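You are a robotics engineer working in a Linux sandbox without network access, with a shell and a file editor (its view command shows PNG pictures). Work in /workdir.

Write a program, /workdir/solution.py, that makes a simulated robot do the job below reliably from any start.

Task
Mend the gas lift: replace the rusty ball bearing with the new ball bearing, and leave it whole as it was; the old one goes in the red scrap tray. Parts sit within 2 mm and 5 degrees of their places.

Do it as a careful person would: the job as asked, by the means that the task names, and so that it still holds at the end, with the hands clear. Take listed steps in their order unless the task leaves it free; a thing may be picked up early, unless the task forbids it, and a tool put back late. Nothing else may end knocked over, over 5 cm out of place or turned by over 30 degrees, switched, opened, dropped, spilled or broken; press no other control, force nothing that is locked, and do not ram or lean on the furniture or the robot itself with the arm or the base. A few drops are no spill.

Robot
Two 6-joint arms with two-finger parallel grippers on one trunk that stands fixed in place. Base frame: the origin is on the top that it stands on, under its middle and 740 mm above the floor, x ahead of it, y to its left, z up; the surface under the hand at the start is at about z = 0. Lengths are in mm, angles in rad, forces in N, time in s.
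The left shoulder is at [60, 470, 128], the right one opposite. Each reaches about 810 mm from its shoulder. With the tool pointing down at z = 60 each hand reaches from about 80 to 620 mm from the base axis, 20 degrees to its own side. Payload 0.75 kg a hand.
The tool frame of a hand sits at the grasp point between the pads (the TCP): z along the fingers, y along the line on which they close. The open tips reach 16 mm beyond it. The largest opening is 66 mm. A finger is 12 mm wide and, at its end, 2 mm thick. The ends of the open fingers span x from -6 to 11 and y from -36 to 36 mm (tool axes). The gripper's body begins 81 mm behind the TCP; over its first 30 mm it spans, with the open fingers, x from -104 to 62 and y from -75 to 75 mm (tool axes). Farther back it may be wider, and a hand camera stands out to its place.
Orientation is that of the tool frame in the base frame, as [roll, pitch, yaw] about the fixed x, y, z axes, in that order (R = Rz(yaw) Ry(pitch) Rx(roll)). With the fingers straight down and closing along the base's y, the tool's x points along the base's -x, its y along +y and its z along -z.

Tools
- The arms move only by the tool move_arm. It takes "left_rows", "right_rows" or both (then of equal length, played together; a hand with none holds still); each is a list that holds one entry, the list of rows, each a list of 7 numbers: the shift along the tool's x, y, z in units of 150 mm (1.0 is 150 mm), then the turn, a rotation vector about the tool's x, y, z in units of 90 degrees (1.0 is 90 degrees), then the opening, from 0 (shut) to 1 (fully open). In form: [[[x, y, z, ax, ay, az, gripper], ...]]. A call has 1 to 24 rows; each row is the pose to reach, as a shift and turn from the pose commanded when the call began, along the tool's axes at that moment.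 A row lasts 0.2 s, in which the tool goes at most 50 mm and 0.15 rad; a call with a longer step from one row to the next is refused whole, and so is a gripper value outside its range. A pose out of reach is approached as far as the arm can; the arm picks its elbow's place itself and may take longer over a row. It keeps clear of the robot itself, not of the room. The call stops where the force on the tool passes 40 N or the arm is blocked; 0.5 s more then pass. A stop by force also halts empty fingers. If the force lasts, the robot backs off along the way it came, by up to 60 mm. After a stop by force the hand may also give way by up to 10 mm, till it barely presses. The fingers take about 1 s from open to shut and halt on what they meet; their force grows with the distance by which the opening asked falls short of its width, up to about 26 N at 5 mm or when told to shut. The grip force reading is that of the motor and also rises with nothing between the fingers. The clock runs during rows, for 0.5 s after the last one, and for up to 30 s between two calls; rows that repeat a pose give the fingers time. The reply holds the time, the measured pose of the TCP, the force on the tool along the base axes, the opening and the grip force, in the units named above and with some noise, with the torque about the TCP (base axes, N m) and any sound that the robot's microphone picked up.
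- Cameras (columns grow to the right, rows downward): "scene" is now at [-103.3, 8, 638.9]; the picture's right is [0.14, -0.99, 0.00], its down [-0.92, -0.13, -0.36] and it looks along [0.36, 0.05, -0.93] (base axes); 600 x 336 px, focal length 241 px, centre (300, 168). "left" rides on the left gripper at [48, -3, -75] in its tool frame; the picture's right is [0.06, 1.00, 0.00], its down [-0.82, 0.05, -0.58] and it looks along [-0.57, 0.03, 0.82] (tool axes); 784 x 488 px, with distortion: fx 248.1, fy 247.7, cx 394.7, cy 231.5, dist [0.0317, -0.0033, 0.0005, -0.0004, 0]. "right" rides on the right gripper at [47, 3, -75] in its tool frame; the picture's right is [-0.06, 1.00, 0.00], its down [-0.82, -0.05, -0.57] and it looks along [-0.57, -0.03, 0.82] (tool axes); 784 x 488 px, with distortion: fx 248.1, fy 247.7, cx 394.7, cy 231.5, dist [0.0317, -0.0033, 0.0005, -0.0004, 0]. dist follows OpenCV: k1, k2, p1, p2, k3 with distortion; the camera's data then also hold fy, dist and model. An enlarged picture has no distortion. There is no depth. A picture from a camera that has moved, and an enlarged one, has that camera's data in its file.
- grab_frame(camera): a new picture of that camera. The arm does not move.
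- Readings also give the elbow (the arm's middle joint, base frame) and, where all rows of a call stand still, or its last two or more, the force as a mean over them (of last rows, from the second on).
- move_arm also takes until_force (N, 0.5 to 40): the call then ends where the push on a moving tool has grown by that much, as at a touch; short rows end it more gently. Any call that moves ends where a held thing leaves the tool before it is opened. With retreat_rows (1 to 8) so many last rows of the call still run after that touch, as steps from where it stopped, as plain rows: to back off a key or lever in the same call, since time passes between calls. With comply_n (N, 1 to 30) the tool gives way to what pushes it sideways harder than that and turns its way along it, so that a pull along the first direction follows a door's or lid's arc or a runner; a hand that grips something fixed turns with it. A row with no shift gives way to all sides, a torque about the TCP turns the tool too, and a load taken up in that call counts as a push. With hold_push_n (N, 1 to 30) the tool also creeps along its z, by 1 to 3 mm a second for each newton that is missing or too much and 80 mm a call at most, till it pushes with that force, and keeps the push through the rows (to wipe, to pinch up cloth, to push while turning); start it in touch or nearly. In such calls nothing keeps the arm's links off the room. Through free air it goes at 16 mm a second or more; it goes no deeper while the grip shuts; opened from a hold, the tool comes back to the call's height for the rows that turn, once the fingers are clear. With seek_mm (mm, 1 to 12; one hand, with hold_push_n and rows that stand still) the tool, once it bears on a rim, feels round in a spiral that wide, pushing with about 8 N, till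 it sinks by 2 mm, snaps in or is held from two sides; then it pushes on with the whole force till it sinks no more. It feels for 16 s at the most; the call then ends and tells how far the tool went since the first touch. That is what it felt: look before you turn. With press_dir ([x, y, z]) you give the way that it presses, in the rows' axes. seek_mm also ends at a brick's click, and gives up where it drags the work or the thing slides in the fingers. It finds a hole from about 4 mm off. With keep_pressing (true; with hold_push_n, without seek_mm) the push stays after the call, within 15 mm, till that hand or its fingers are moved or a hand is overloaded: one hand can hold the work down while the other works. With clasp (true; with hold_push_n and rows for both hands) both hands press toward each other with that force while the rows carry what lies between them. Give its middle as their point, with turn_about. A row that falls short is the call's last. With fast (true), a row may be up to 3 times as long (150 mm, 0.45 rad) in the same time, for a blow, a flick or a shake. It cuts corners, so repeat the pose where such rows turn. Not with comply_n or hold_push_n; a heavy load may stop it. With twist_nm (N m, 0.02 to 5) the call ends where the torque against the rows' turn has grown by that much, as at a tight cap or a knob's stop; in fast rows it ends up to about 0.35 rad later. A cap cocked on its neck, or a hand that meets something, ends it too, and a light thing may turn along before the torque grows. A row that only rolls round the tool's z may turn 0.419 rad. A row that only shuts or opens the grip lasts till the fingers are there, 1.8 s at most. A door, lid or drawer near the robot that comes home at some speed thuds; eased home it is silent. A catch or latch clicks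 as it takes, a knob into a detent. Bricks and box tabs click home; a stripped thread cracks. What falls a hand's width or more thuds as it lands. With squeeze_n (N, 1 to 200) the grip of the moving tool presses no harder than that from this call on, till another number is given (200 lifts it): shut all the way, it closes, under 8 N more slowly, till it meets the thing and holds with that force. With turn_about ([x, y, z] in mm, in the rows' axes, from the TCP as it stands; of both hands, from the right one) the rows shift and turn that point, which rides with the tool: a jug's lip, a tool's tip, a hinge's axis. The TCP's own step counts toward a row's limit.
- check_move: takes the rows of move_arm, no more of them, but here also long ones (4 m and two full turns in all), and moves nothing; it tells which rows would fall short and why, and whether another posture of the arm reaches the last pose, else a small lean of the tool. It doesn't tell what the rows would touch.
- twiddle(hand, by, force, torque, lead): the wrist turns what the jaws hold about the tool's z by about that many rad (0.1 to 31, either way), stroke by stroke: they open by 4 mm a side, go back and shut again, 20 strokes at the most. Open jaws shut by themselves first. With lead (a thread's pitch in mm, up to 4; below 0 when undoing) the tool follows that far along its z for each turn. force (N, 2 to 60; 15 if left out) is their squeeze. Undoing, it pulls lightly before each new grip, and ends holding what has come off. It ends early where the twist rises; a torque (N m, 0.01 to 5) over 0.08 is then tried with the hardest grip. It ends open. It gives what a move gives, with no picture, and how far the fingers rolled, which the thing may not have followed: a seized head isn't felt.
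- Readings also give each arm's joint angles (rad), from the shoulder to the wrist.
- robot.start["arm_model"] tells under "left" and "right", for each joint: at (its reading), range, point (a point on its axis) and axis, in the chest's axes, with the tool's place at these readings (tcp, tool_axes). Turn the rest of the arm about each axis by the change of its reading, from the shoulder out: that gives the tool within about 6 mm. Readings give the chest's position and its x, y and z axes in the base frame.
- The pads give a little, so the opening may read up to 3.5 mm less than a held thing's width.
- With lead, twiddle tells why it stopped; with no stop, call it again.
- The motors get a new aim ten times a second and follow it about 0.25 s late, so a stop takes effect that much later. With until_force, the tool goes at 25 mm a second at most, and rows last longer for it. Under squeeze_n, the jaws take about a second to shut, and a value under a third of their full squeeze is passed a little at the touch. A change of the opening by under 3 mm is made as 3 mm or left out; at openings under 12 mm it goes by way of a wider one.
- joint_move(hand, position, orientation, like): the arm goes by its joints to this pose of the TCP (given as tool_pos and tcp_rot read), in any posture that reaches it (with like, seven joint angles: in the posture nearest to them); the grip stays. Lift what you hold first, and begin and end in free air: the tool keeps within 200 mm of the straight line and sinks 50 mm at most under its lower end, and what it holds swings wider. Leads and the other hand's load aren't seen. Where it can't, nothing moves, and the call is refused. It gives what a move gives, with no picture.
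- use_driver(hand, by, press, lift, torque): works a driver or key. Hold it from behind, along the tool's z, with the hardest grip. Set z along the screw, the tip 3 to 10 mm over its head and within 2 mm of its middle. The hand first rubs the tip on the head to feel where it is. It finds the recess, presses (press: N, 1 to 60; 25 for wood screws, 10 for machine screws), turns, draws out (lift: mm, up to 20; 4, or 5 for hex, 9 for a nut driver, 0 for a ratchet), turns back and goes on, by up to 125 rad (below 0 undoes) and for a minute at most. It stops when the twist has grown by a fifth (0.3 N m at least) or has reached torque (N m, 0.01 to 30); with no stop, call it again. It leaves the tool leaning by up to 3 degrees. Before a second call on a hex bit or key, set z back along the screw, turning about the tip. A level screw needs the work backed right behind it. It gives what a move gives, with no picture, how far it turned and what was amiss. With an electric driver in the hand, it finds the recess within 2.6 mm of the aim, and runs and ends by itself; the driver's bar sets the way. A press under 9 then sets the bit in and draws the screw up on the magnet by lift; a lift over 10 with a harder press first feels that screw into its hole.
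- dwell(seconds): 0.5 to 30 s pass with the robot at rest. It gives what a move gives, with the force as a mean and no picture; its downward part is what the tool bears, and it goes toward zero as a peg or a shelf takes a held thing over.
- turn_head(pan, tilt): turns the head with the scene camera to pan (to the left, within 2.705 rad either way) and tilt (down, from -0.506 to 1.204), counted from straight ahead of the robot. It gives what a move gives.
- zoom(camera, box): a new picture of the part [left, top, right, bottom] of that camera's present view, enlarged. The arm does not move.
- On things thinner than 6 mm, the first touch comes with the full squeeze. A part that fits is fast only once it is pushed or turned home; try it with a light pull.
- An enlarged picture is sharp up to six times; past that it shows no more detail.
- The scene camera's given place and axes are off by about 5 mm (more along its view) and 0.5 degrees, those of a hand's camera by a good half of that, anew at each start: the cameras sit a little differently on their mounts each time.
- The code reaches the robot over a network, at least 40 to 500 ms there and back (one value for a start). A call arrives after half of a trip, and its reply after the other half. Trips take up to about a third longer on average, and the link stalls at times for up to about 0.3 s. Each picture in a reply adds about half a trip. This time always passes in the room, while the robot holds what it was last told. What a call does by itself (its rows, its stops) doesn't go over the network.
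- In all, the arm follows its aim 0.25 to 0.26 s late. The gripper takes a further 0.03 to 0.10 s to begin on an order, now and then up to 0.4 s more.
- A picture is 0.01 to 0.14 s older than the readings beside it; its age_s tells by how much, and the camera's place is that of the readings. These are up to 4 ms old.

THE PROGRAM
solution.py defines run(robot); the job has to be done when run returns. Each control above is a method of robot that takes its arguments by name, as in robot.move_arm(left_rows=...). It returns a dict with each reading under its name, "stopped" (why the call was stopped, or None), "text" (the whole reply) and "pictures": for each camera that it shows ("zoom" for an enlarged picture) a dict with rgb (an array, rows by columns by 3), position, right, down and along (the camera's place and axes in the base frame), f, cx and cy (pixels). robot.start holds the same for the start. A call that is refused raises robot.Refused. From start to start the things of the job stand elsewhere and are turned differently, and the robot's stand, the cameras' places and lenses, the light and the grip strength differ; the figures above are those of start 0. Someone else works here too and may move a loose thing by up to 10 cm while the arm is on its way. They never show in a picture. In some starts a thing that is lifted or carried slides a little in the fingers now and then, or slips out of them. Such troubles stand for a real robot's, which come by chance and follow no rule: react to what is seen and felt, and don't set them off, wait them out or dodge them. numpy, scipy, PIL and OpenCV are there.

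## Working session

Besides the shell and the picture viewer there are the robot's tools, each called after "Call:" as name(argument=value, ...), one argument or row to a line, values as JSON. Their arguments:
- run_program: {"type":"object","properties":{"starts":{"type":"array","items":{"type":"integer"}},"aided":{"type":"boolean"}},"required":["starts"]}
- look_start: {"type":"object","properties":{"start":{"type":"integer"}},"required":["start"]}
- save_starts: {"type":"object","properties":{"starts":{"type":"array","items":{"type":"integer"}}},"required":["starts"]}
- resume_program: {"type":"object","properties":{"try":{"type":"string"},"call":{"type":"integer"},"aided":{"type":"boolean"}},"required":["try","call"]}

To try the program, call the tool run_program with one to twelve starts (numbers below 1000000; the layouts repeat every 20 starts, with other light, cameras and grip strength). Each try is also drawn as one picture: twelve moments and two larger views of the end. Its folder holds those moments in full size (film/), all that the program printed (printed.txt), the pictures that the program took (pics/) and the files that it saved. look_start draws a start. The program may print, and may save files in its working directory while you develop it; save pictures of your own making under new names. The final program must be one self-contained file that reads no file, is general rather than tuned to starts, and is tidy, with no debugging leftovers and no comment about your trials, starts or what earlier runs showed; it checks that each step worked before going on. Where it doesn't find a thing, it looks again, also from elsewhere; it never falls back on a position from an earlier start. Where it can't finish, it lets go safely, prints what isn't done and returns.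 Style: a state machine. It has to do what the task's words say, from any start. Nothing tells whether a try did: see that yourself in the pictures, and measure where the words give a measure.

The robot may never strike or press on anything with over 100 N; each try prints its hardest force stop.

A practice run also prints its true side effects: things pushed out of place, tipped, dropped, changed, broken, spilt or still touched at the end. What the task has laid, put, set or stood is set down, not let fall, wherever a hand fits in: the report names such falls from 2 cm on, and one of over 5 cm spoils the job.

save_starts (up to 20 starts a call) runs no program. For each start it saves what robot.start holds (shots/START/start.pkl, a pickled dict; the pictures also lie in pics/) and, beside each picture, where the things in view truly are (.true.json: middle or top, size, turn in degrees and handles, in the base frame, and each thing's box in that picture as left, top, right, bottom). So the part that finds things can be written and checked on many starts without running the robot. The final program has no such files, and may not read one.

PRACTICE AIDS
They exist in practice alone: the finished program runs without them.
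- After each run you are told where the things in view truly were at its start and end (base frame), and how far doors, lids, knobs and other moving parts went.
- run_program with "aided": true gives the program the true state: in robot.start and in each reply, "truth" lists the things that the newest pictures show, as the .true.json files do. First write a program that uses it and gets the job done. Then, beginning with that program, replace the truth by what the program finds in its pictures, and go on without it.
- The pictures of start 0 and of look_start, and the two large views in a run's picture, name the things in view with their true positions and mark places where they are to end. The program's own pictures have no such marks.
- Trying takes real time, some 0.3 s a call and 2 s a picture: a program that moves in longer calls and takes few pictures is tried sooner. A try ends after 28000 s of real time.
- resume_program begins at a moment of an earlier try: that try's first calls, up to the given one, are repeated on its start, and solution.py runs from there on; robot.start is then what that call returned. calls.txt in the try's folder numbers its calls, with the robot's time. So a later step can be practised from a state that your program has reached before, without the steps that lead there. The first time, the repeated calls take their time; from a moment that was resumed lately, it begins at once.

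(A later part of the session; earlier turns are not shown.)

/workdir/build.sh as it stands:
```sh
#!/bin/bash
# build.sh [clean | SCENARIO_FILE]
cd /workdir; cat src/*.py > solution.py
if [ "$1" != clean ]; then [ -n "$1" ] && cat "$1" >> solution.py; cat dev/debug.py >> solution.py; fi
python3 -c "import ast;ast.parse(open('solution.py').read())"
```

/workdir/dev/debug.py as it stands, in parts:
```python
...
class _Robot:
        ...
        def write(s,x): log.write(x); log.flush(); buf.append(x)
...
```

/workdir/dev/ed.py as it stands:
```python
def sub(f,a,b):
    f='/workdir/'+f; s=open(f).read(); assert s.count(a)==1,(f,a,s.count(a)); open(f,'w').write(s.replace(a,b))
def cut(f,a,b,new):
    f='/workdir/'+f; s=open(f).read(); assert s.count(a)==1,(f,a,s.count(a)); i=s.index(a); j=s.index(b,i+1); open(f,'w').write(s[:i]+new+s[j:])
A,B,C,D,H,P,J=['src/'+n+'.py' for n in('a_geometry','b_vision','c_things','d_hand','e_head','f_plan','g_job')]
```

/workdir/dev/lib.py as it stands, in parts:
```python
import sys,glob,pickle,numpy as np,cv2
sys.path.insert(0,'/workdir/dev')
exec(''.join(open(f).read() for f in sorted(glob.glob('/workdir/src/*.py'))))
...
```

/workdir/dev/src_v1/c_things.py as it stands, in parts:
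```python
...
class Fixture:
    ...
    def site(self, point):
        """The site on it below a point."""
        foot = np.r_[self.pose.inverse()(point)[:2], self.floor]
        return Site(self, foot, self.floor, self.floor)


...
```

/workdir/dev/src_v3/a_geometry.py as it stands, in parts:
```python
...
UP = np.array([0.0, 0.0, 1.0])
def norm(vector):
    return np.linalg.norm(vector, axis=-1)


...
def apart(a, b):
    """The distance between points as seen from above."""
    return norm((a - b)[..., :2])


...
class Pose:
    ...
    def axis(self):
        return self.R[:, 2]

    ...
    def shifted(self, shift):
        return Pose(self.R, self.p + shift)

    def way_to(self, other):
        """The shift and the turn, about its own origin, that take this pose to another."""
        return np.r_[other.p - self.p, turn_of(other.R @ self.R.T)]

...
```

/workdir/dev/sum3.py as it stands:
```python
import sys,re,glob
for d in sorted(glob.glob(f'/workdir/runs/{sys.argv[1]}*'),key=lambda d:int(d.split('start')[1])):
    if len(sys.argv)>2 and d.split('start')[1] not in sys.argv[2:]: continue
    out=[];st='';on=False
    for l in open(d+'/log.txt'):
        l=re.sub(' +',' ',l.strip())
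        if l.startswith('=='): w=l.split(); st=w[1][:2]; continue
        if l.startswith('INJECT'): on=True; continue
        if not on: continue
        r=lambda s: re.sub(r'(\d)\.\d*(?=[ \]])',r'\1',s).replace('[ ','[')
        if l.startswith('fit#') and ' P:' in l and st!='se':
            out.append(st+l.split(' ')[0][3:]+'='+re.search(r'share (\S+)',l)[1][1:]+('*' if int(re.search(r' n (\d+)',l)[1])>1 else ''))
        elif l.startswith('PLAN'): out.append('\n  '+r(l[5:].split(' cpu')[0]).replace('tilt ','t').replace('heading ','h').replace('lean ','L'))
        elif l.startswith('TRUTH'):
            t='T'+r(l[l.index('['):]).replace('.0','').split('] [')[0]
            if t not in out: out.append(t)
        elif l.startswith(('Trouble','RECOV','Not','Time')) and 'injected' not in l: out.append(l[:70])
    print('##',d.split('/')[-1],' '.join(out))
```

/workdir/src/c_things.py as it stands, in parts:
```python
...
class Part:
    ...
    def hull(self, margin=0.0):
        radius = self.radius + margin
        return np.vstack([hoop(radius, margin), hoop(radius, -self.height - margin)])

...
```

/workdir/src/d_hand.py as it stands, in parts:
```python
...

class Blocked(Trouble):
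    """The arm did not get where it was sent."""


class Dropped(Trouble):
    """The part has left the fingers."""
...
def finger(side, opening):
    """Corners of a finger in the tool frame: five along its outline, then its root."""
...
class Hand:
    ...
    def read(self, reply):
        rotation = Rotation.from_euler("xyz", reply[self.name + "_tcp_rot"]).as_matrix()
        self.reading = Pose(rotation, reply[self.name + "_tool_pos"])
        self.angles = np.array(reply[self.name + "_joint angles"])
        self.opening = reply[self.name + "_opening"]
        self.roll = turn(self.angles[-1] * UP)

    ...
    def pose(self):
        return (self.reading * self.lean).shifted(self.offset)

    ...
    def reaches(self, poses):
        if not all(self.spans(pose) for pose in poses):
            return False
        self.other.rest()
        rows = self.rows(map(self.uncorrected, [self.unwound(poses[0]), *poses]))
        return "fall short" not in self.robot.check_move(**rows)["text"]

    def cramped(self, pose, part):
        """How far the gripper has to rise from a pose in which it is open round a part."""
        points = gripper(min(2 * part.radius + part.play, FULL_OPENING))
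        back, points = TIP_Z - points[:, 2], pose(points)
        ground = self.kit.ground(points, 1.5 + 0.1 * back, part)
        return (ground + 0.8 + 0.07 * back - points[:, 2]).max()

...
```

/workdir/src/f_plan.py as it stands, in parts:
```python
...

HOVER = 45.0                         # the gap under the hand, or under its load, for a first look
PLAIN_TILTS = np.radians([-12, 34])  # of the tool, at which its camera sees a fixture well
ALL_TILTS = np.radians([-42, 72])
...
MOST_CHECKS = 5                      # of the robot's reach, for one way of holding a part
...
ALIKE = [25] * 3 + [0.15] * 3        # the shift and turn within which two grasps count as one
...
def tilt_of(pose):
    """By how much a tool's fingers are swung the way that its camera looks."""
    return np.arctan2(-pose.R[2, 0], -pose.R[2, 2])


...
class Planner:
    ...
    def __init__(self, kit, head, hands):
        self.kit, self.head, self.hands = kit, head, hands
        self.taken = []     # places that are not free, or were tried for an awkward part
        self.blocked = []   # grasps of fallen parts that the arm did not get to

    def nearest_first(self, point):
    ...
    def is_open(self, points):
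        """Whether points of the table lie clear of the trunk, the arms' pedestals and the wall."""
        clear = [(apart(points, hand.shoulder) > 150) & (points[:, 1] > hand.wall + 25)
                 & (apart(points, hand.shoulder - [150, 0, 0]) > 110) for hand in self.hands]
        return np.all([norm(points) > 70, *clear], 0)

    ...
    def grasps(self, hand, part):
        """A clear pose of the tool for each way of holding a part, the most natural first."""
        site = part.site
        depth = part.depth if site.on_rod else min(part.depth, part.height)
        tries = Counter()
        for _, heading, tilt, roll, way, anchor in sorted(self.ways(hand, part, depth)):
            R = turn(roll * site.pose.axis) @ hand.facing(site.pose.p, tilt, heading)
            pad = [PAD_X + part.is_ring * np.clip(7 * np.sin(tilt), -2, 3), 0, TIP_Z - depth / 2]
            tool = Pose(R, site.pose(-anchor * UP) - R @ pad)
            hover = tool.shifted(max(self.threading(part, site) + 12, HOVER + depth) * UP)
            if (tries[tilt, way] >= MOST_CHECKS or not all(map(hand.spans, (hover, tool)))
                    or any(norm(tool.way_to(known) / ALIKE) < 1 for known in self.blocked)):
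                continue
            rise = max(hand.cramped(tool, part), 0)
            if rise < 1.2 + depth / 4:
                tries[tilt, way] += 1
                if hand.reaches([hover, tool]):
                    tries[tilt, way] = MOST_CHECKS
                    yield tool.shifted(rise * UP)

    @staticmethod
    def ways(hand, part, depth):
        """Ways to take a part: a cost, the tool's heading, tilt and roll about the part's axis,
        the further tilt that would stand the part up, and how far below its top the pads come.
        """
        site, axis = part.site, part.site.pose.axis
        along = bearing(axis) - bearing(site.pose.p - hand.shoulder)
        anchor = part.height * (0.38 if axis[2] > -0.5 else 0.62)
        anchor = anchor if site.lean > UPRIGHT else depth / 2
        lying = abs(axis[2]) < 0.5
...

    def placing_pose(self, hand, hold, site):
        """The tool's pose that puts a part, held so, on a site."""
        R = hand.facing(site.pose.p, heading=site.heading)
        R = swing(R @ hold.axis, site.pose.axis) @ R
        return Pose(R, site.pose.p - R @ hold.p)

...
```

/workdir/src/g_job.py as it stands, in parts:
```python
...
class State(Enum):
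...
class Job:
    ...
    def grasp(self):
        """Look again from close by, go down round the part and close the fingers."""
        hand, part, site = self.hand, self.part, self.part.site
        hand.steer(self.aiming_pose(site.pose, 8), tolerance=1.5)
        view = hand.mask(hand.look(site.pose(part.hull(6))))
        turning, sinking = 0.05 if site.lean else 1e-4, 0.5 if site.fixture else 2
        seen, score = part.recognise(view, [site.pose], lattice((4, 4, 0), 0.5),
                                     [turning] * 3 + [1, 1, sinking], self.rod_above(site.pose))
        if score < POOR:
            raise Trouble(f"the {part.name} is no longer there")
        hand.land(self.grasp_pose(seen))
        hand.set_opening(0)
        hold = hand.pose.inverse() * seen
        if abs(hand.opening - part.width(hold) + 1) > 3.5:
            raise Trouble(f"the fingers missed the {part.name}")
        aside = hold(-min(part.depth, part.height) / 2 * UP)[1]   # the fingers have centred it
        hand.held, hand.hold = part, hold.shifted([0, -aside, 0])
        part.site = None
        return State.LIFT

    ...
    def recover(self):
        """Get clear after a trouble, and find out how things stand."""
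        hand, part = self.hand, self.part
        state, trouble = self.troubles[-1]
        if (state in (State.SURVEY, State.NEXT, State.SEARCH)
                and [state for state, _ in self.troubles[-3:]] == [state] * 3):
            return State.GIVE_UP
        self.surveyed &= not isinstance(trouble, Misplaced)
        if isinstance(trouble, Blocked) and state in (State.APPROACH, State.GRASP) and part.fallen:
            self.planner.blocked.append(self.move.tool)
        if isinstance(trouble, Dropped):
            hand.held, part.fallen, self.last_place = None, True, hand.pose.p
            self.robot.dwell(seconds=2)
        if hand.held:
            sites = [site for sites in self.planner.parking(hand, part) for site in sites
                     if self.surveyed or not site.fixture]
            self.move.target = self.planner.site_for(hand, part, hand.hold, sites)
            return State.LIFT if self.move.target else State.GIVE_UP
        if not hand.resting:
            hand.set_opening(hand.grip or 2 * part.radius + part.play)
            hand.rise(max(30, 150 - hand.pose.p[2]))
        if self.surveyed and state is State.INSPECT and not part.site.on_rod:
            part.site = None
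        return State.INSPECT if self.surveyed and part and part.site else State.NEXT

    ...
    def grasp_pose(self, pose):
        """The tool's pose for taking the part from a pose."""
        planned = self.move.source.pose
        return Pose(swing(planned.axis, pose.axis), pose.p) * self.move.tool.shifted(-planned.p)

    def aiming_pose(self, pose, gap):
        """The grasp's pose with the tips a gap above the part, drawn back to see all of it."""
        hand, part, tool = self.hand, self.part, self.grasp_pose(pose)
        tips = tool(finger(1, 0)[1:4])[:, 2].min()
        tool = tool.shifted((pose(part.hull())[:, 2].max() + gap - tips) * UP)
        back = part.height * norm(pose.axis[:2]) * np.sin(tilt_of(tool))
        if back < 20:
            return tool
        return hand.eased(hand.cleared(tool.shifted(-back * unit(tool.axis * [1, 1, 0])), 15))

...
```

Call:
run_program(
  starts=[4,7,2,1,12,17,18,8],
  aided=true,
)

```text
start 4: the program ran to its end; ended at 986 s after 954 calls; force stops 0; side effects: none; picture: runs/043_start4/film.png
truly, at the start (base frame, mm): gas lift stand middle [267.0, -285.0, 79.0], turned -111.0 degrees; new ball bearing middle [191.0, 12.0, 27.0], turned -83.0 degrees; lift column middle [267.0, -285.0, 88.0], turned -111.0 degrees; brass end washer middle [267.0, -285.0, 143.0], turned -111.0 degrees; retaining cap middle [267.0, -285.0, 156.0], turned -111.0 degrees; scrap tray top [227.0, 173.0, 4.0], turned -88.0 degrees; gas lift leaflet middle [470.0, -72.0, 133.0], turned -90.0 degrees
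truly, at the end (base frame, mm): gas lift stand middle [267.0, -285.0, 79.0], turned -111.0 degrees; rod bumper middle [267.0, -285.0, 107.0], turned -111.0 degrees; new ball bearing middle [191.0, 12.0, 27.0], turned -83.0 degrees; bright race washer middle [267.0, -285.0, 134.0], turned -111.0 degrees; lift column middle [52.0, -164.0, 53.0], turned 177.0 degrees; brass end washer middle [233.0, -37.0, 15.0], turned -81.0 degrees; retaining cap middle [253.0, -98.0, 21.0], turned -88.0 degrees; scrap tray top [227.0, 173.0, 4.0], turned -88.0 degrees; bearing board middle [246.0, -32.0, 14.0], turned -83.0 degrees; red scrap tray middle [227.0, 173.0, 18.0], turned -88.0 degrees; gas lift leaflet middle [470.0, -72.0, 133.0], turned -90.0 degrees
Trouble in INSPECT: the right arm fell short
Trouble in APPROACH: the right arm fell short
Trouble in APPROACH: the right arm fell short
Trouble in GRASP: the fingers missed the column
Trouble in APPROACH: the right arm fell short
RECOVERED real 941 s

start 7: the program ran to its end; ended at 988 s after 507 calls; force stops 0; side effects: none; picture: runs/043_start7/film.png
truly, at the start (base frame, mm): gas lift stand middle [73.0, -264.0, 79.0], turned -102.0 degrees; new ball bearing middle [109.0, 67.0, 27.0], turned -94.0 degrees; lift column middle [73.0, -264.0, 88.0], turned -102.0 degrees; brass end washer middle [73.0, -264.0, 143.0], turned -102.0 degrees; retaining cap middle [73.0, -264.0, 156.0], turned -102.0 degrees; scrap tray top [136.0, 223.0, 4.0], turned -89.0 degrees; red scrap tray middle [136.0, 223.0, 18.0], turned -89.0 degrees
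truly, at the end (base frame, mm): gas lift stand middle [73.0, -264.0, 79.0], turned -102.0 degrees; rod bumper middle [73.0, -264.0, 107.0], turned -102.0 degrees; new ball bearing middle [109.0, 67.0, 27.0], turned -94.0 degrees; bright race washer middle [73.0, -265.0, 134.0], turned -101.0 degrees; lift column middle [178.0, -400.0, 24.0], turned 20.0 degrees; brass end washer middle [140.0, 8.0, 15.0], turned -107.0 degrees; retaining cap middle [151.0, -55.0, 21.0], turned -109.0 degrees; scrap tray top [136.0, 223.0, 4.0], turned -89.0 degrees; red scrap tray middle [136.0, 223.0, 18.0], turned -89.0 degrees
Trouble in SEARCH: the column is nowhere to be seen
Trouble in SEARCH: the right arm was stopped on its way
Trouble in SEARCH: the column is nowhere to be seen
Not done: not in place on the gas lift: new bearing, column, brass washer, retaining cap.
Not done: the rusty bearing is not in the scrap tray.
Trouble in GIVE_UP: the right arm was stopped on its way real 1002 s

start 2: the program ran to its end; ended at 296 s after 343 calls; force stops 0; side effects: none; picture: runs/043_start2/film.png
truly, at the start (base frame, mm): gas lift stand middle [104.0, -193.0, 79.0], turned -129.0 degrees; new ball bearing middle [152.0, 75.0, 27.0], turned -92.0 degrees; lift column middle [104.0, -193.0, 88.0], turned -129.0 degrees; brass end washer middle [104.0, -193.0, 143.0], turned -129.0 degrees; retaining cap middle [104.0, -193.0, 156.0], turned -129.0 degrees; scrap tray top [180.0, 228.0, 4.0], turned -96.0 degrees; gas lift leaflet middle [415.0, -28.0, 133.0], turned -88.0 degrees; red scrap tray middle [180.0, 228.0, 18.0], turned -96.0 degrees
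truly, at the end (base frame, mm): gas lift stand middle [104.0, -193.0, 79.0], turned -129.0 degrees; rod bumper middle [105.0, -193.0, 107.0], turned -129.0 degrees; dark race washer middle [105.0, -193.0, 120.0], turned -129.0 degrees; new ball bearing middle [152.0, 75.0, 27.0], turned -92.0 degrees; bright race washer middle [104.0, -193.0, 134.0], turned -129.0 degrees; lift column middle [213.0, -303.0, 53.0], turned -75.0 degrees; brass end washer middle [185.0, 17.0, 15.0], turned -134.0 degrees; retaining cap middle [198.0, -44.0, 21.0], turned -137.0 degrees; rusty ball bearing middle [104.0, -193.0, 127.0], turned -130.0 degrees; scrap tray top [180.0, 228.0, 4.0], turned -96.0 degrees; gas lift leaflet middle [415.0, -28.0, 133.0], turned -88.0 degrees; bearing board middle [200.0, 23.0, 14.0], turned -92.0 degrees; red scrap tray middle [180.0, 228.0, 18.0], turned -96.0 degrees
INJECT 0.513618752929381 True [ 278.7  -342.46   88.45]
Trouble in CARRY: injected
RECOVERED real 324 s

start 1: the program ran to its end; ended at 266 s after 175 calls; force stops 0; side effects: none; picture: runs/043_start1/film.png
truly, at the start (base frame, mm): gas lift stand middle [204.0, -151.0, 79.0], turned -124.0 degrees; new ball bearing middle [204.0, 125.0, 27.0], turned -89.0 degrees; lift column middle [204.0, -151.0, 88.0], turned -124.0 degrees; brass end washer middle [204.0, -151.0, 143.0], turned -124.0 degrees; retaining cap middle [204.0, -151.0, 156.0], turned -124.0 degrees; scrap tray top [236.0, 268.0, 4.0], turned -87.0 degrees; gas lift leaflet middle [473.0, 53.0, 133.0], turned -94.0 degrees; red scrap tray middle [236.0, 268.0, 18.0], turned -87.0 degrees; bearing board middle [255.0, 76.0, 14.0], turned -89.0 degrees
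truly, at the end (base frame, mm): gas lift stand middle [204.0, -151.0, 79.0], turned -124.0 degrees; new ball bearing middle [204.0, 125.0, 27.0], turned -89.0 degrees; bright race washer middle [204.0, -151.0, 134.0], turned -124.0 degrees; lift column middle [77.0, -238.0, 53.0], turned 25.0 degrees; brass end washer middle [239.0, 71.0, 15.0], turned -116.0 degrees; retaining cap middle [254.0, 10.0, 21.0], turned -121.0 degrees; scrap tray top [236.0, 268.0, 4.0], turned -87.0 degrees; red scrap tray middle [236.0, 268.0, 18.0], turned -87.0 degrees; bearing board middle [255.0, 76.0, 14.0], turned -89.0 degrees
INJECT 0.8670095451788598 True [ 381.56 -322.57   83.8 ]
Trouble in CARRY: injected
RECOVERED real 268 s

start 12: the program ran to its end; ended at 216 s after 167 calls; force stops 0; side effects: none; picture: runs/043_start12/film.png
truly, at the start (base frame, mm): gas lift stand middle [169.0, -305.0, 79.0], turned -159.0 degrees; new ball bearing middle [147.0, 16.0, 27.0], turned -89.0 degrees; lift column middle [169.0, -305.0, 88.0], turned -159.0 degrees; brass end washer middle [169.0, -305.0, 143.0], turned -159.0 degrees; retaining cap middle [169.0, -305.0, 156.0], turned -159.0 degrees; scrap tray top [111.0, 166.0, 4.0], turned -93.0 degrees; gas lift leaflet middle [419.0, -76.0, 133.0], turned -94.0 degrees
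truly, at the end (base frame, mm): gas lift stand middle [169.0, -305.0, 79.0], turned -159.0 degrees; new ball bearing middle [147.0, 16.0, 27.0], turned -89.0 degrees; bright race washer middle [170.0, -305.0, 134.0], turned -159.0 degrees; lift column middle [15.0, -235.0, 53.0], turned 161.0 degrees; brass end washer middle [180.0, -42.0, 15.0], turned -138.0 degrees; retaining cap middle [198.0, -99.0, 21.0], turned -143.0 degrees; scrap tray top [111.0, 166.0, 4.0], turned -93.0 degrees; bearing board middle [198.0, -33.0, 14.0], turned -89.0 degrees; gas lift leaflet middle [419.0, -76.0, 133.0], turned -94.0 degrees; red scrap tray middle [111.0, 166.0, 18.0], turned -93.0 degrees
INJECT 0.3400865196259928 True [ 367.73 -446.63   87.05]
Trouble in CARRY: injected
RECOVERED real 236 s

start 17: the program ran to its end; ended at 246 s after 174 calls; force stops 0; side effects: none; picture: runs/043_start17/film.png
truly, at the start (base frame, mm): gas lift stand middle [260.0, -303.0, 79.0], turned -108.0 degrees; new ball bearing middle [199.0, -40.0, 27.0], turned -94.0 degrees; lift column middle [260.0, -303.0, 88.0], turned -108.0 degrees; brass end washer middle [260.0, -303.0, 143.0], turned -108.0 degrees; retaining cap middle [260.0, -303.0, 156.0], turned -108.0 degrees; scrap tray top [198.0, 121.0, 4.0], turned -88.0 degrees; gas lift leaflet middle [474.0, -115.0, 133.0], turned -89.0 degrees
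truly, at the end (base frame, mm): gas lift stand middle [260.0, -303.0, 79.0], turned -108.0 degrees; rod bumper middle [260.0, -303.0, 107.0], turned -109.0 degrees; dark race washer middle [260.0, -303.0, 120.0], turned -109.0 degrees; new ball bearing middle [199.0, -40.0, 27.0], turned -94.0 degrees; bright race washer middle [261.0, -303.0, 134.0], turned -111.0 degrees; lift column middle [270.0, -469.0, 53.0], turned -60.0 degrees; brass end washer middle [228.0, -98.0, 15.0], turned -81.0 degrees; retaining cap middle [238.0, -161.0, 21.0], turned -87.0 degrees; rusty ball bearing middle [260.0, -302.0, 127.0], turned -109.0 degrees; scrap tray top [198.0, 121.0, 4.0], turned -88.0 degrees; bearing board middle [245.0, -94.0, 14.0], turned -94.0 degrees; gas lift leaflet middle [474.0, -115.0, 133.0], turned -89.0 degrees
INJECT 0.6523366525779377 False [ 330.13 -533.23   86.38]
Trouble in CARRY: injected
RECOVERED real 256 s

start 18: the program ran to its end; ended at 697 s after 584 calls; force stops 0; side effects: none; picture: runs/043_start18/film.png
truly, at the start (base frame, mm): gas lift stand middle [129.0, -306.0, 79.0], turned -86.0 degrees; new ball bearing middle [156.0, -14.0, 27.0], turned -100.0 degrees; lift column middle [129.0, -306.0, 88.0], turned -86.0 degrees; brass end washer middle [129.0, -306.0, 143.0], turned -86.0 degrees; retaining cap middle [129.0, -306.0, 156.0], turned -86.0 degrees; scrap tray top [186.0, 183.0, 4.0], turned -110.0 degrees; gas lift leaflet middle [422.0, -78.0, 133.0], turned -88.0 degrees; bearing board middle [196.0, -72.0, 14.0], turned -100.0 degrees; red scrap tray middle [186.0, 183.0, 18.0], turned -110.0 degrees
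truly, at the end (base frame, mm): gas lift stand middle [129.0, -306.0, 79.0], turned -86.0 degrees; rod bumper middle [129.0, -306.0, 107.0], turned -86.0 degrees; new ball bearing middle [156.0, -14.0, 27.0], turned -100.0 degrees; bright race washer middle [129.0, -306.0, 134.0], turned -84.0 degrees; lift column middle [318.0, -491.0, 25.0], turned -169.0 degrees; brass end washer middle [180.0, -77.0, 15.0], turned -78.0 degrees; retaining cap middle [183.0, -141.0, 21.0], turned -82.0 degrees; scrap tray top [186.0, 183.0, 4.0], turned -110.0 degrees; red scrap tray middle [186.0, 183.0, 18.0], turned -110.0 degrees
Trouble in APPROACH: the column is not where it was
Trouble in APPROACH: the column is not where it was
Trouble in APPROACH: the column is not where it was
Trouble in APPROACH: the column is not where it was
Not done: not in place on the gas lift: new bearing, column, brass washer, retaining cap.
Not done: the rusty bearing is not in the scrap tray. real 629 s

start 8: the program ran to its end; ended at 188 s after 162 calls; force stops 0; side effects: none; picture: runs/043_start8/film.png
truly, at the start (base frame, mm): gas lift stand middle [151.0, -248.0, 79.0], turned -68.0 degrees; new ball bearing middle [100.0, 15.0, 27.0], turned -90.0 degrees; lift column middle [151.0, -248.0, 88.0], turned -68.0 degrees; brass end washer middle [151.0, -248.0, 143.0], turned -68.0 degrees; retaining cap middle [151.0, -248.0, 156.0], turned -68.0 degrees; scrap tray top [123.0, 168.0, 4.0], turned -77.0 degrees
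truly, at the end (base frame, mm): gas lift stand middle [151.0, -248.0, 79.0], turned -68.0 degrees; rod bumper middle [151.0, -247.0, 107.0], turned -69.0 degrees; new ball bearing middle [100.0, 15.0, 27.0], turned -90.0 degrees; bright race washer middle [151.0, -247.0, 134.0], turned -68.0 degrees; lift column middle [292.0, -434.0, 53.0], turned 147.0 degrees; brass end washer middle [137.0, -45.0, 15.0], turned -55.0 degrees; retaining cap middle [152.0, -103.0, 21.0], turned -59.0 degrees; scrap tray top [123.0, 168.0, 4.0], turned -77.0 degrees; gas lift leaflet middle [375.0, -22.0, 133.0], turned -91.0 degrees
INJECT 0.5873221822428942 True [ 324.86 -436.54   86.67]
Trouble in CARRY: injected
RECOVERED real 201 s
```

```bash
cd /workdir && python3 dev/sum3.py 043 | cut -c1-330
```

```text
## 043_start1 T[376, -245, 25] 90 [-8, 58] in#39=.68* in#40=.66* 
  right t50 h119 from [433 -283 26] L89 to [80 -250 105] L0 None ap#41=.73 
  right t50 h124 from [440 -277 23] L91 to [80 -250 105] L0 None ap#42=.77 gr#43=.76 li#44=.83 li#45=.76 in#46=.74 T[77, -238, 53] 0 [0, 105] RECOVERED
## 043_start2 T[182, -338, 25] 90 [-7, 58] in#39=.75* in#40=.79* 
  right t5 h58 from [199 -389 25] L89 to [275 -397 23] L90 None ap#41=.75 
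  right t10 h-117 from [201 -398 23] L90 to [275 -397 23] L90 None ap#42=.94 gr#43=.93 li#44=.88 li#45=.72 in#46=.73* in#47=.73* T[271, -439, 24] 90 [-9, 57] 
  right t50 h-97 from [274 -386 23] L91 to [220 -309 105] L0 None ap#48=.76 gr#49=.80 li#50=.74 li#51=.70 in#52=.73 T[213, -303, 53] 0 [0, 105] RECOVERED
## 043_start4 T[145, -149, 25] 90 [-2, 52] in#39=.65* in#41=.62* 
  right t50 h-129 from [102 -90 26 ] L88 to [119 -250 105] L0 None ap#43=.31 ap#44=.62* 
  right t50 h-132 from [109 -109 23] L91 to [119 -250 105] L0 None ap#46=.64 Trouble in GRASP: the right hand met something Trouble in INSPECT: the right arm fell short in#50=.64* in#52=.64* in#54=.63* 
  right t50 h-129 from [102 -90 26] L88 to [119 -250 105] L0 None ap#56=.31 ap#57=.60* 
  right t50 h-132 from [110 -110 23] L91 to [119 -250 105] L0 None Trouble in APPROACH: the right arm fell short in#59=.68* in#61=.63* 
  right t50 h-129 from [102 -90 26 ] L88 to [119 -250 105] L0 None ap#63=.28 ap#64=.56* 
  right t-40 h47 from [108 -108 24] L90 to [59 -210 105] L0 None Trouble in APPROACH: the right arm fell short in#67=.66* in#69=.58* in#71=.63* 
  right t50 h-129 from [102 -90 26] L88 to [119 -250 105] L0 None ap#73=.26 ap#74=.60* 
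  right t-30 h47 from [108 -108 23 ] L91 to [319 -510 105] L0 None Trouble in APPROACH: the right arm fell short in#77=.66* in#80=.30* in#85=.54* in#87=.67* in#90=.14* in#93=.57* in#95=.65* in#98=.16* in#102=.59* in#103=.42* in#104=.10* in#108=.40* in#110=.39* in#113=.49* in#114=.59* in#115=.57* 
  right t50 h-129 from [112 -146 28] L87 to [119 -250 105] L0 None ap#116=.36 ap#117=.68* Trouble in GRASP: the right hand met something Trouble in INSPECT: the right arm fell short in#121=.44* in#122=.43* in#123=.54* 
  right t50 h-133 from [114 -149 23] L92 to [119 -250 105] L0 None ap#124=.43 ap#125=.71* 
  right t45 h-133 from [102 -143 32] L85 to [119 -250 105] L0 None Trouble in APPROACH: the right arm fell short in#126=.54* in#127=.65* in#128=.78* 
  right t45 h-125 from [114 -145 34] L84 to [119 -250 105] L0 None ap#129=.74 
  right t45 h-130 from [108 -139 32] L85 to [119 -250 105] L0 None Trouble in APPROACH: the right arm fell short in#130=.49* in#131=.66* in#132=.63* 
  right t-20 h52 from [112 -150 35] L83 to [59 -210 105] L0 None ap#133=.83 gr#134=.84 Trouble in GRASP: the fingers missed the column in#135=.68* T[143, -151, 25] 90 [-4, 55] 
  right t50 h-122 from [110 -146 36 ] L83 to [119 -250 105] L0 None Trouble in APPROACH: the right arm fell short in#136=.78* in#137=.51* in#138=.74* 
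  right t-20 h51 from [114 -144 34 ] L84 to [59 -210 105] L0 None ap#139=.87 
  right t-15 h50 from [109 -147 29] L87 to [59 -210 105] L0 None ap#140=.88 gr#141=.89 li#142=.80 li#143=.30 li#144=.71* in#145=.59 in#146=.62* in#147=.64 T[52, -164, 53] 0 [0, 105] RECOVERED
## 043_start7 T[178, -400, 24] 90 [0, 48] in#38=.23* Trouble in INSPECT: the right hand cannot look where the column may be in#49=.30* in#54=.19 Trouble in SEARCH: the column is nowhere to be seen in#57=.18 in#59=.28* in#61=.36* in#72=.24* in#74=.20* in#77=.34* Trouble in SEARCH: the column is nowhere to be seen in#79=.27* in#88
## 043_start8 T[324, -439, 25] 90 [-9, 59] in#37=.67* in#38=.65* 
  right t50 h117 from [346 -481 25] L89 to [280 -430 105] L0 None ap#39=.71 
  right t50 h117 from [336 -474 23] L91 to [280 -430 105] L0 None ap#40=.74 gr#41=.79 li#42=.72 li#43=.90 in#44=.70 T[292, -434, 53] 0 [0, 105] RECOVERED
## 043_start12 T[338, -418, 25] 90 [-8, 58] in#38=.69* in#39=.75* 
  right t50 h105 from [366 -481 26] L89 to [20 -250 105] L0 None ap#40=.67 
  right t50 h109 from [381 -486 25] L89 to [20 -250 105] L0 None ap#41=.76 gr#42=.78 li#43=.72 li#44=.70 in#45=.72 T[15, -235, 53] 0 [0, 105] RECOVERED
## 043_start17 T[360, -467, 25] 90 [-6, 56] in#38=.74* in#39=.71* 
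  right t50 h140 from [411 -504 26 ] L89 to [280 -469 105] L0 None ap#40=.74 gr#41=.81 li#42=.78 li#43=.82 in#44=.72 T[270, -469, 53] 0 [0, 105] RECOVERED
## 043_start18 T[318, -491, 25] 90 [-9, 59] in#37=.72* in#38=.71* 
  right t50 h109 from [332 -540 26] L88 to [279 -449 105] L0 None ap#39=.14 ap#40=.33* Trouble in APPROACH: the column is not where it was in#41=.75* 
  right t50 h109 from [329 -540 26] L88 to [279 -449 105] L0 None ap#42=.12 ap#43=.31* Trouble in APPROACH: the column is not where it was in#44=.75* 
  right t50 h109 from [330 -540 26] L88 to [279 -449 105] L0 None ap#45=.13 ap#46=.29* Trouble in APPROACH: the column is not where it was in#47=.75* 
  right t50 h109 from [330 -540 26] L88 to [279 -449 105] L0 None ap#48=.14 ap#49=.32* Trouble in APPROACH: the column is not where it was in#50=.71* 
  right t50 h109 from [330 -540 24] L89 to [279 -449 105] L0 None ap#51=.15 ap#52=.36* Trouble in APPROACH: the column is not where it was in#53=.74* 
  right t50 h109 from [330 -540 26] L88 to [279 -449 105] L0 None ap#54=.13 ap#55=.33* Trouble in APPROACH: the column is not where it was in#56=.71* 
  right t50 h109 from [330 -540 24] L90 to [279 -449 105] L0 None ap#57=.14 ap#58=.35* Trouble in APPROACH: the column is not where it was in#59=.70* 
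  right t50 h109 from [330 -540 24] L89 to [279 -449 105] L0 None ap#60=.11 ap#61=.33* Trouble in APPROACH: the column is not where it was in#62=.74* 
  right t50 h109 from [330 -540 26] L88 to [279 -449 105] L0 None ap#63=.14 ap#64=.31* Trouble in APPROACH: the column is not where it was in#65=.75* 
  right t50 h109 from [330 -540 26] L88 to [279 -449 105] L0 None ap#66=.13 ap#67=.27* Trouble in APPROACH: the column is not where it was in#68=.70* 
  right t50 h109 from [330 -540 24] L89 to [279 -449 105] L0 None ap#69=.13 ap#70=.32* Trouble in APPROACH: the column is not where it was in#71=.71* 
  right t50 h109 from [330 -540 24] L89 to [279 -449 105] L0 None ap#72=.14 ap#73=.32* Trouble in APPROACH: the column is not where it was in#74=.71* 
  right t50 h109 from [330 -540 24] L89 to [279 -449 105] L0 None ap#75=.12 ap#76=.33* Trouble in APPROACH: the column is not where it was in#77=.75* 
  right t50 h109 from [330 -541 26] L88 to [279 -449 105] L0 None ap#78=.14 ap#79=.26* Trouble in APPROACH: the column is not where it was in#80=.75* 
  right t50 h109 from [330 -540 26] L88 to [279 -449 105] L0 None ap#81=.15 ap#82=.31* Trouble in APPROACH: the column is not where it was in#83=.75* 
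  right t50 h109 from [330 -540 26] L88 to [279 -449 105] L0 None ap#84=.13 ap#85=.33* Trouble in APPROACH: the column is not where it was in#86=.74* 
  right t50 h109 from [330 -540 26] L88 to [279 -449 105] L0 None ap#87=.13 ap#88=.30* Trouble in APPROACH: the column is not where it was in#89=.72* 
  right t50 h109 from [330 -540 24] L89 to [279 -449 105] L0 None ap#90=.15 ap#91=.39* Trouble in APPROACH: the column is not where it was in#92=.75* 
  right t50 h109 from [330 -541 26] L88 to [279 -449 105] L0 None ap#93=.15 ap#94=.30* Trouble in APPROACH: the column is not where it was in#95=.75* 
  right t50 h109 from [330 -541 26] L88 to [279 -449 105] L0 None ap#96=.12 ap#97=.30* Trouble in APPROACH: the column is not where it was Not done: not in place on the gas lift: new bearing, column, brass was Not done: the rusty bearing is not in the scrap tray.
```

```bash
cd /workdir && python3 dev/show.py 3 043_start18 39 40 41 && python3 -c "
from PIL import Image
a=Image.open('/workdir/m.png'); print(a.size); b=Image.open('/workdir/runs/043_start7/film.png'); print(b.size)"; ls runs/043_start7/film | tail -3
```

```text
(1800, 373)
(1280, 1000)
09_769s.png
10_854s.png
11_988s.png
```

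View /workdir/m.png

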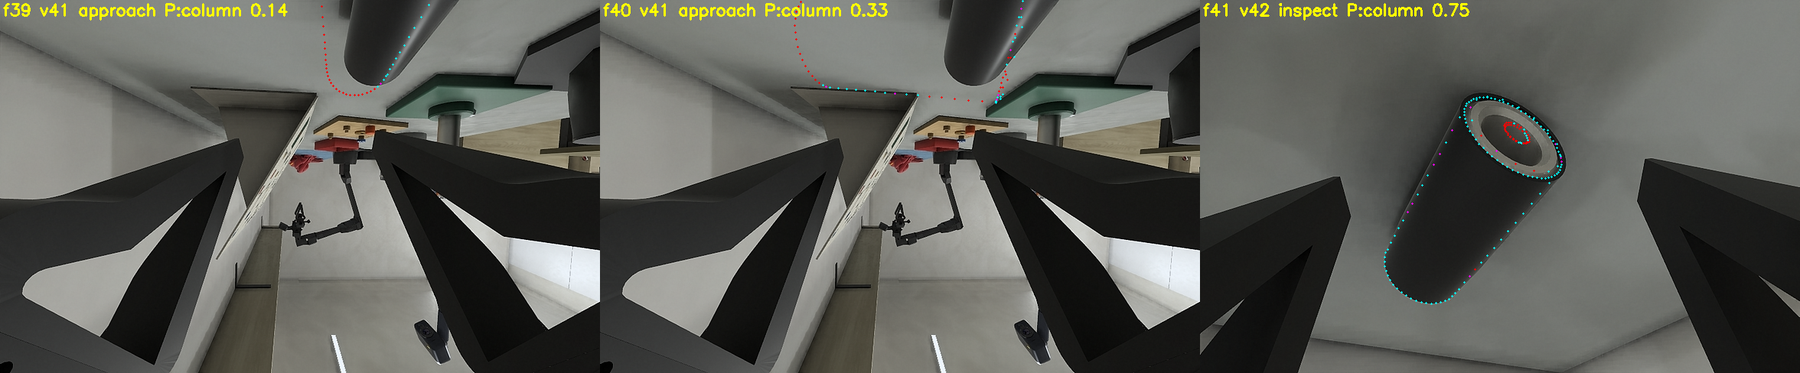

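```bash
cd /workdir && grep -n "def unit" -A3 src/a_geometry.py; python3 dev/sum3.py 043 7 | cut -c1-900; grep -n -A14 "INJECT" runs/043_start7/log.txt | sed 's/  */ /g' | cut -c1-170 | tail -8; grep -B3 -A3 "cannot look" runs/043_start7/log.txt | sed 's/  */ /g' | cut -c1-170 | head -8; python3 -c "
from PIL import Image
a=Image.open('/workdir/runs/043_start7/film/11_988s.png'); a.thumbnail((800,800)); a.save('/workdir/m.png')"
```

```text
29:def unit(vector):
30-    return vector / np.linalg.norm(vector, axis=-1, keepdims=True)
31-
32-
## 043_start7 T[178, -400, 24] 90 [0, 48] in#38=.23* Trouble in INSPECT: the right hand cannot look where the column may be in#49=.30* in#54=.19 Trouble in SEARCH: the column is nowhere to be seen in#57=.18 in#59=.28* in#61=.36* in#72=.24* in#74=.20* in#77=.34* Trouble in SEARCH: the column is nowhere to be seen in#79=.27* in#88=.16* in#92=.33* in#94=.24* Trouble in INSPECT: the right arm fell short in#99=.18 Trouble in SEARCH: the column is nowhere to be seen in#102=.18 in#104=.27* Trouble in SEARCH: the right arm was stopped on its way Trouble in SEARCH: the column is nowhere to be seen Not done: not in place on the gas lift: new bearing, column, brass was Not done: the rusty bearing is not in the scrap tray. Trouble in GIVE_UP: the right arm was stopped on its way
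169- 113 mv r 4 [ -6.27 25.47 -15.79] -> [264.3, -389.5, 177.1] F [-0.5, -1.1, -3.6] o 66.0 
170- miss [-0.8 -0.1 1. ] 1
171-== next column call 113
172-== search column call 113
173- 114 mv r 16 [ -13.57 62.36 -129.86] -> [304.1, -460.0, 299.0] F [0.0, -0.5, -2.3] o 66.0 
174- fit#37 P:column [41] share 0.47 moved [ -8.97 -51.26 -78.65] [104.4 15.07 0. ] at [ 281.03 -129.41 38.48] lean 105 n 74 col [-0.26 -0.11]
175- TRUTH lift column [178.0, -400.0, 24.0] 90 [0.0, 48.0]
176-== inspect column call 116
 fit#46 P:column [64] share 0.46 moved [ 81.56 -15.71 -51.81] [ 0.74 71.79 0. ] at [172.05 629.51 53.69] lean 72 n 74 col [-0.06 0. ]
 TRUTH lift column [178.0, -400.0, 24.0] 90 [0.0, 48.0]
== inspect column call 142
Trouble in INSPECT: the right hand cannot look where the column may be
== recover column call 142
== next column call 142
== search column call 142
```

View /workdir/m.png

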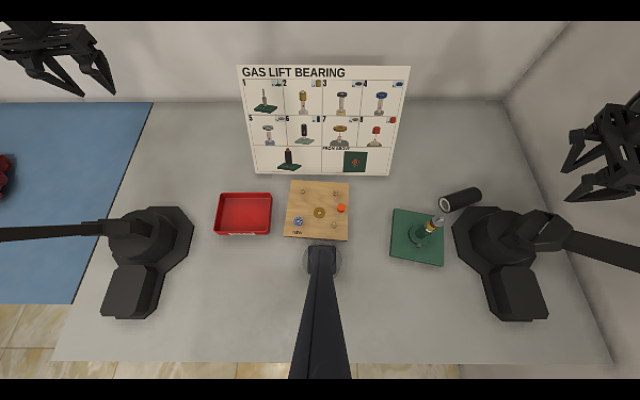

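```bash
cd /workdir && cat > /tmp/e4.py <<'EOF'
import sys; sys.path.insert(0,'/workdir/dev')
from ed import *
sub(D,'''class Blocked(Trouble):
    """The arm did not get where it was sent."""


''','')
s=open('/workdir/'+D).read().replace('Blocked','Trouble'); open('/workdir/'+D,'w').write(s)
sub(P,'''        self.taken = []     # places that are not free, or were tried for an awkward part
        self.blocked = []   # grasps of fallen parts that the arm did not get to
''','''        self.taken = []    # places that are not free, or were tried for an awkward part
        self.failed = []   # the grasps of fallen parts that went wrong
''')
cut(P,'''            if (tries[tilt, way] >= MOST_CHECKS or''','''    @staticmethod
    def ways''','''            poses = [self.aiming_pose(part, site.pose, tool, HOVER), hover, tool]
            failures = sum(norm(tool.way_to(known) / ALIKE) < 1 for known in self.failed)
            if tries[tilt, way] >= MOST_CHECKS or failures > 1 or not all(map(hand.spans, poses)):
                continue
            close = self.aiming_pose(part, site.pose, tool, CLOSE)
            rise = max(hand.cramped(tool, part), hand.cramped(close, part), 0)
            if rise < 1.2 + depth / 4:
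                tries[tilt, way] += 1
                if hand.reaches(poses):
                    tries[tilt, way] = MOST_CHECKS
                    yield tool.shifted(rise * UP)

    @staticmethod
    def aiming_pose(part, pose, tool, gap):
        """A grasp's pose with the tips a gap above the part, drawn back to see all of it."""
        rise = pose(part.hull())[:, 2].max() + gap - tool(finger(1, 0)[1:4])[:, 2].min()
        back = part.height * norm(pose.axis[:2]) * tool.axis * [1, 1, 0]
        return tool.shifted(rise * UP - back * (norm(back) > 20 and tilt_of(tool) > 0))

''')
sub(P,'''HOVER = 45.0                         # the gap under the hand, or under its load, for a first look
''','''HOVER, CLOSE = 45.0, 8.0             # gaps under the hand or its load, for a first and a last look
''')
sub(P,"(apart(points, hand.shoulder) > 150) &","(apart(points, hand.shoulder) > 122) &")
cut(J,'''        """The grasp's pose with the tips a gap''','''    def placing_pose''','''        return self.planner.aiming_pose(self.part, pose, self.grasp_pose(pose), gap)

''')
sub(J,"self.aiming_pose(site.pose, 8)","self.aiming_pose(site.pose, CLOSE)")
sub(J,'''        if isinstance(trouble, Blocked) and state in (State.APPROACH, State.GRASP) and part.fallen:
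            self.planner.blocked.append(self.move.tool)
''','''        if state in (State.APPROACH, State.GRASP) and part.fallen:
            self.planner.failed.append(self.move.tool)
''')
EOF
python3 /tmp/e4.py && awk 'length>100' src/*.py; cat dev/mock.py | cut -c1-200; tail -8 dev/topple.py | cut -c1-200; head -5 dev/lib.py
```

```text
from lib import *
import time
class Mock:
    class Refused(Exception): pass
    def __init__(s,k):
        s.start=pickle.load(open(f'/workdir/shots/{k}/start.pkl','rb')); s.n=0
    def check_move(s,**k): s.n+=1; return {'text':'ok'}
    def turn_head(s,**k): pass
    def grab_frame(s,**k): return s.start
    def zoom(s,camera,box): return {'pictures':{'zoom':s.start['pictures'][camera]}}
def setup(k):
    Hand.rest=lambda s:None
    r=Mock(k); j=Job(r); kit=j.kit
    j.head.overview(0,1)
    for f in kit.fixtures: f.pose=j.head.find_fixture(f)
    kit.easel=j.head.find_easel(kit.board); j.hands[0].wall=j.head.find_wall(j.hands[0].shoulder)
    for p in kit.parts: p.site=kit.rod_site(p)
    peg=min(kit.board.pose(PEGS),key=lambda p:p[0]-p[1])
    kit.new.site=Site(kit.new.resting(UP,peg+22*UP),kit.board)
    return r,j,kit
def desc(m):
    h,T,s=m.hand,m.tool,m.target
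    return f"{h.name[0]}{np.degrees(tilt_of(T)):.0f}/{np.degrees(wrapped(bearing(np.cross(T.R[:,1],UP))-bearing(T.p-h.shoulder))):.0f}>{s.fixture.name[:2] if s.fixture else s.pose.p[:2].astype(int)}"
if __name__=='__main__':
  for k in range(20):
    r,j,kit=setup(k); out=[]; t=time.time()
    while (p:=kit.next_part()):
        m=j.planner.plan(p)
        if not m: out.append(p.name+' FAIL'); break
        out.append(p.name[:3]+':'+desc(m)); p.site=m.target
    print(k,' '.join(out).replace('/0>','>').replace('/-0>','>'),r.n,'%.1fs'%(time.time()-t))
            if not m: out.append('FAIL'); break
            out.append(desc(m)); p.site=Site(m.target.pose,m.target.fixture)
            if m.target.lean<0.01: break
        else: out.append('LOOP')
        key=out[-1] if out[-1] in('FAIL','LOOP') else len(out)
        res[p.name[:3],inv,key]+=1
        if key in('FAIL','LOOP'): print(k,p.name[:3],'inv'*inv,pt[:2].astype(int),int(np.degrees(a)),*out,'st',int(kit.stand.distance(pt)),'ea',kit.easel.inverse()(pt)[:2].astype(int),'w',int(pt[1]-j.
print(sorted(res.items(),key=str))
import sys,glob,pickle,numpy as np,cv2
sys.path.insert(0,'/workdir/dev')
exec(''.join(open(f).read() for f in sorted(glob.glob('/workdir/src/*.py'))))
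from show import load,img,sheet
np.set_printoptions(precision=2,suppress=True,linewidth=200)
```

```bash
cd /workdir/dev && sed -i 's/out.append(desc(m)); p.site=Site(m.target.pose,m.target.fixture)/out.append(desc(m)); p.site=Site(m.target.pose,m.target.fixture); j.planner.taken+=[m.target.pose(p.middle)]*(not m.target.fixture)/' topple.py && (python3 mock.py > /tmp/mock_new.txt 2>&1 & python3 topple.py 1 0 > /tmp/t0.txt 2>&1; wait); grep -c FAIL /tmp/mock_new.txt; cut -c1-150 /tmp/mock_new.txt | head -4; cut -c1-200 /tmp/t0.txt | tail -14
```

```text
0
0 ret:r-0>bo bra:r-0>bo col:r-0>[ 179 -149] bri:r5>bo rus:r15>bo rus:l-0>sc new:r20>st bri:r5>st col:r-0>st bra:r5>st ret:r-0>st 28 0.5s
1 ret:r-0>bo bra:r5>bo col:r-0>[ 320 -270] bri:r-0>bo rus:r10>bo rus:l-0>sc new:r20>st bri:r-0>st col:r-0>st bra:r5>st ret:r-0>st 26 0.5s
2 ret:r-0>bo bra:r-0>bo col:r-0>[ 200 -309] bri:r-0>bo rus:r-0>bo rus:l-0>sc new:r5>st bri:r-0>st col:r-0>st bra:r-0>st ret:r-0>st 22 0.4s
3 ret:r-0>bo bra:r-0>bo col:r-0>[ 260 -249] bri:r-0>bo rus:r-0>bo rus:l-0>sc new:r-0>st bri:r-0>st col:r-0>st bra:r-0>st ret:r-0>st 22 0.4s
0 col  [ 208 -582] 341 FAIL st 380 ea [ -86 -659] w 39
2 ret  [188 134] 131 l45/111>[ 69 150] l-0/0>[  8 148] l-0/0>[ 69 210] l-0/0>[  8 208] LOOP st 249 ea [-126  118] w 804
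8 ret  [ 149 -289] 131 FAIL st -29 ea [-122 -260] w 436
12 col  [ 265 -693] 9 FAIL st 317 ea [ -25 -656] w 32
12 col  [ 229 -672] 319 FAIL st 285 ea [ -62 -637] w 53
14 ret  [ 171 -298] 85 FAIL st 12 ea [-145 -305] w 355
16 ret  [ 152 -270] 78 FAIL st -22 ea [-178 -286] w 395
[(('col', False, 'FAIL'), 3), (('col', False, 1), 44), (('col', False, 2), 13), (('ret', False, 'FAIL'), 3), (('ret', False, 'LOOP'), 1), (('ret', False, 1), 23), (('ret', False, 2), 23), (('ret', Tru
```

```bash
cd /workdir && ./build.sh dev/tip.py
```

```text
(no output)
```

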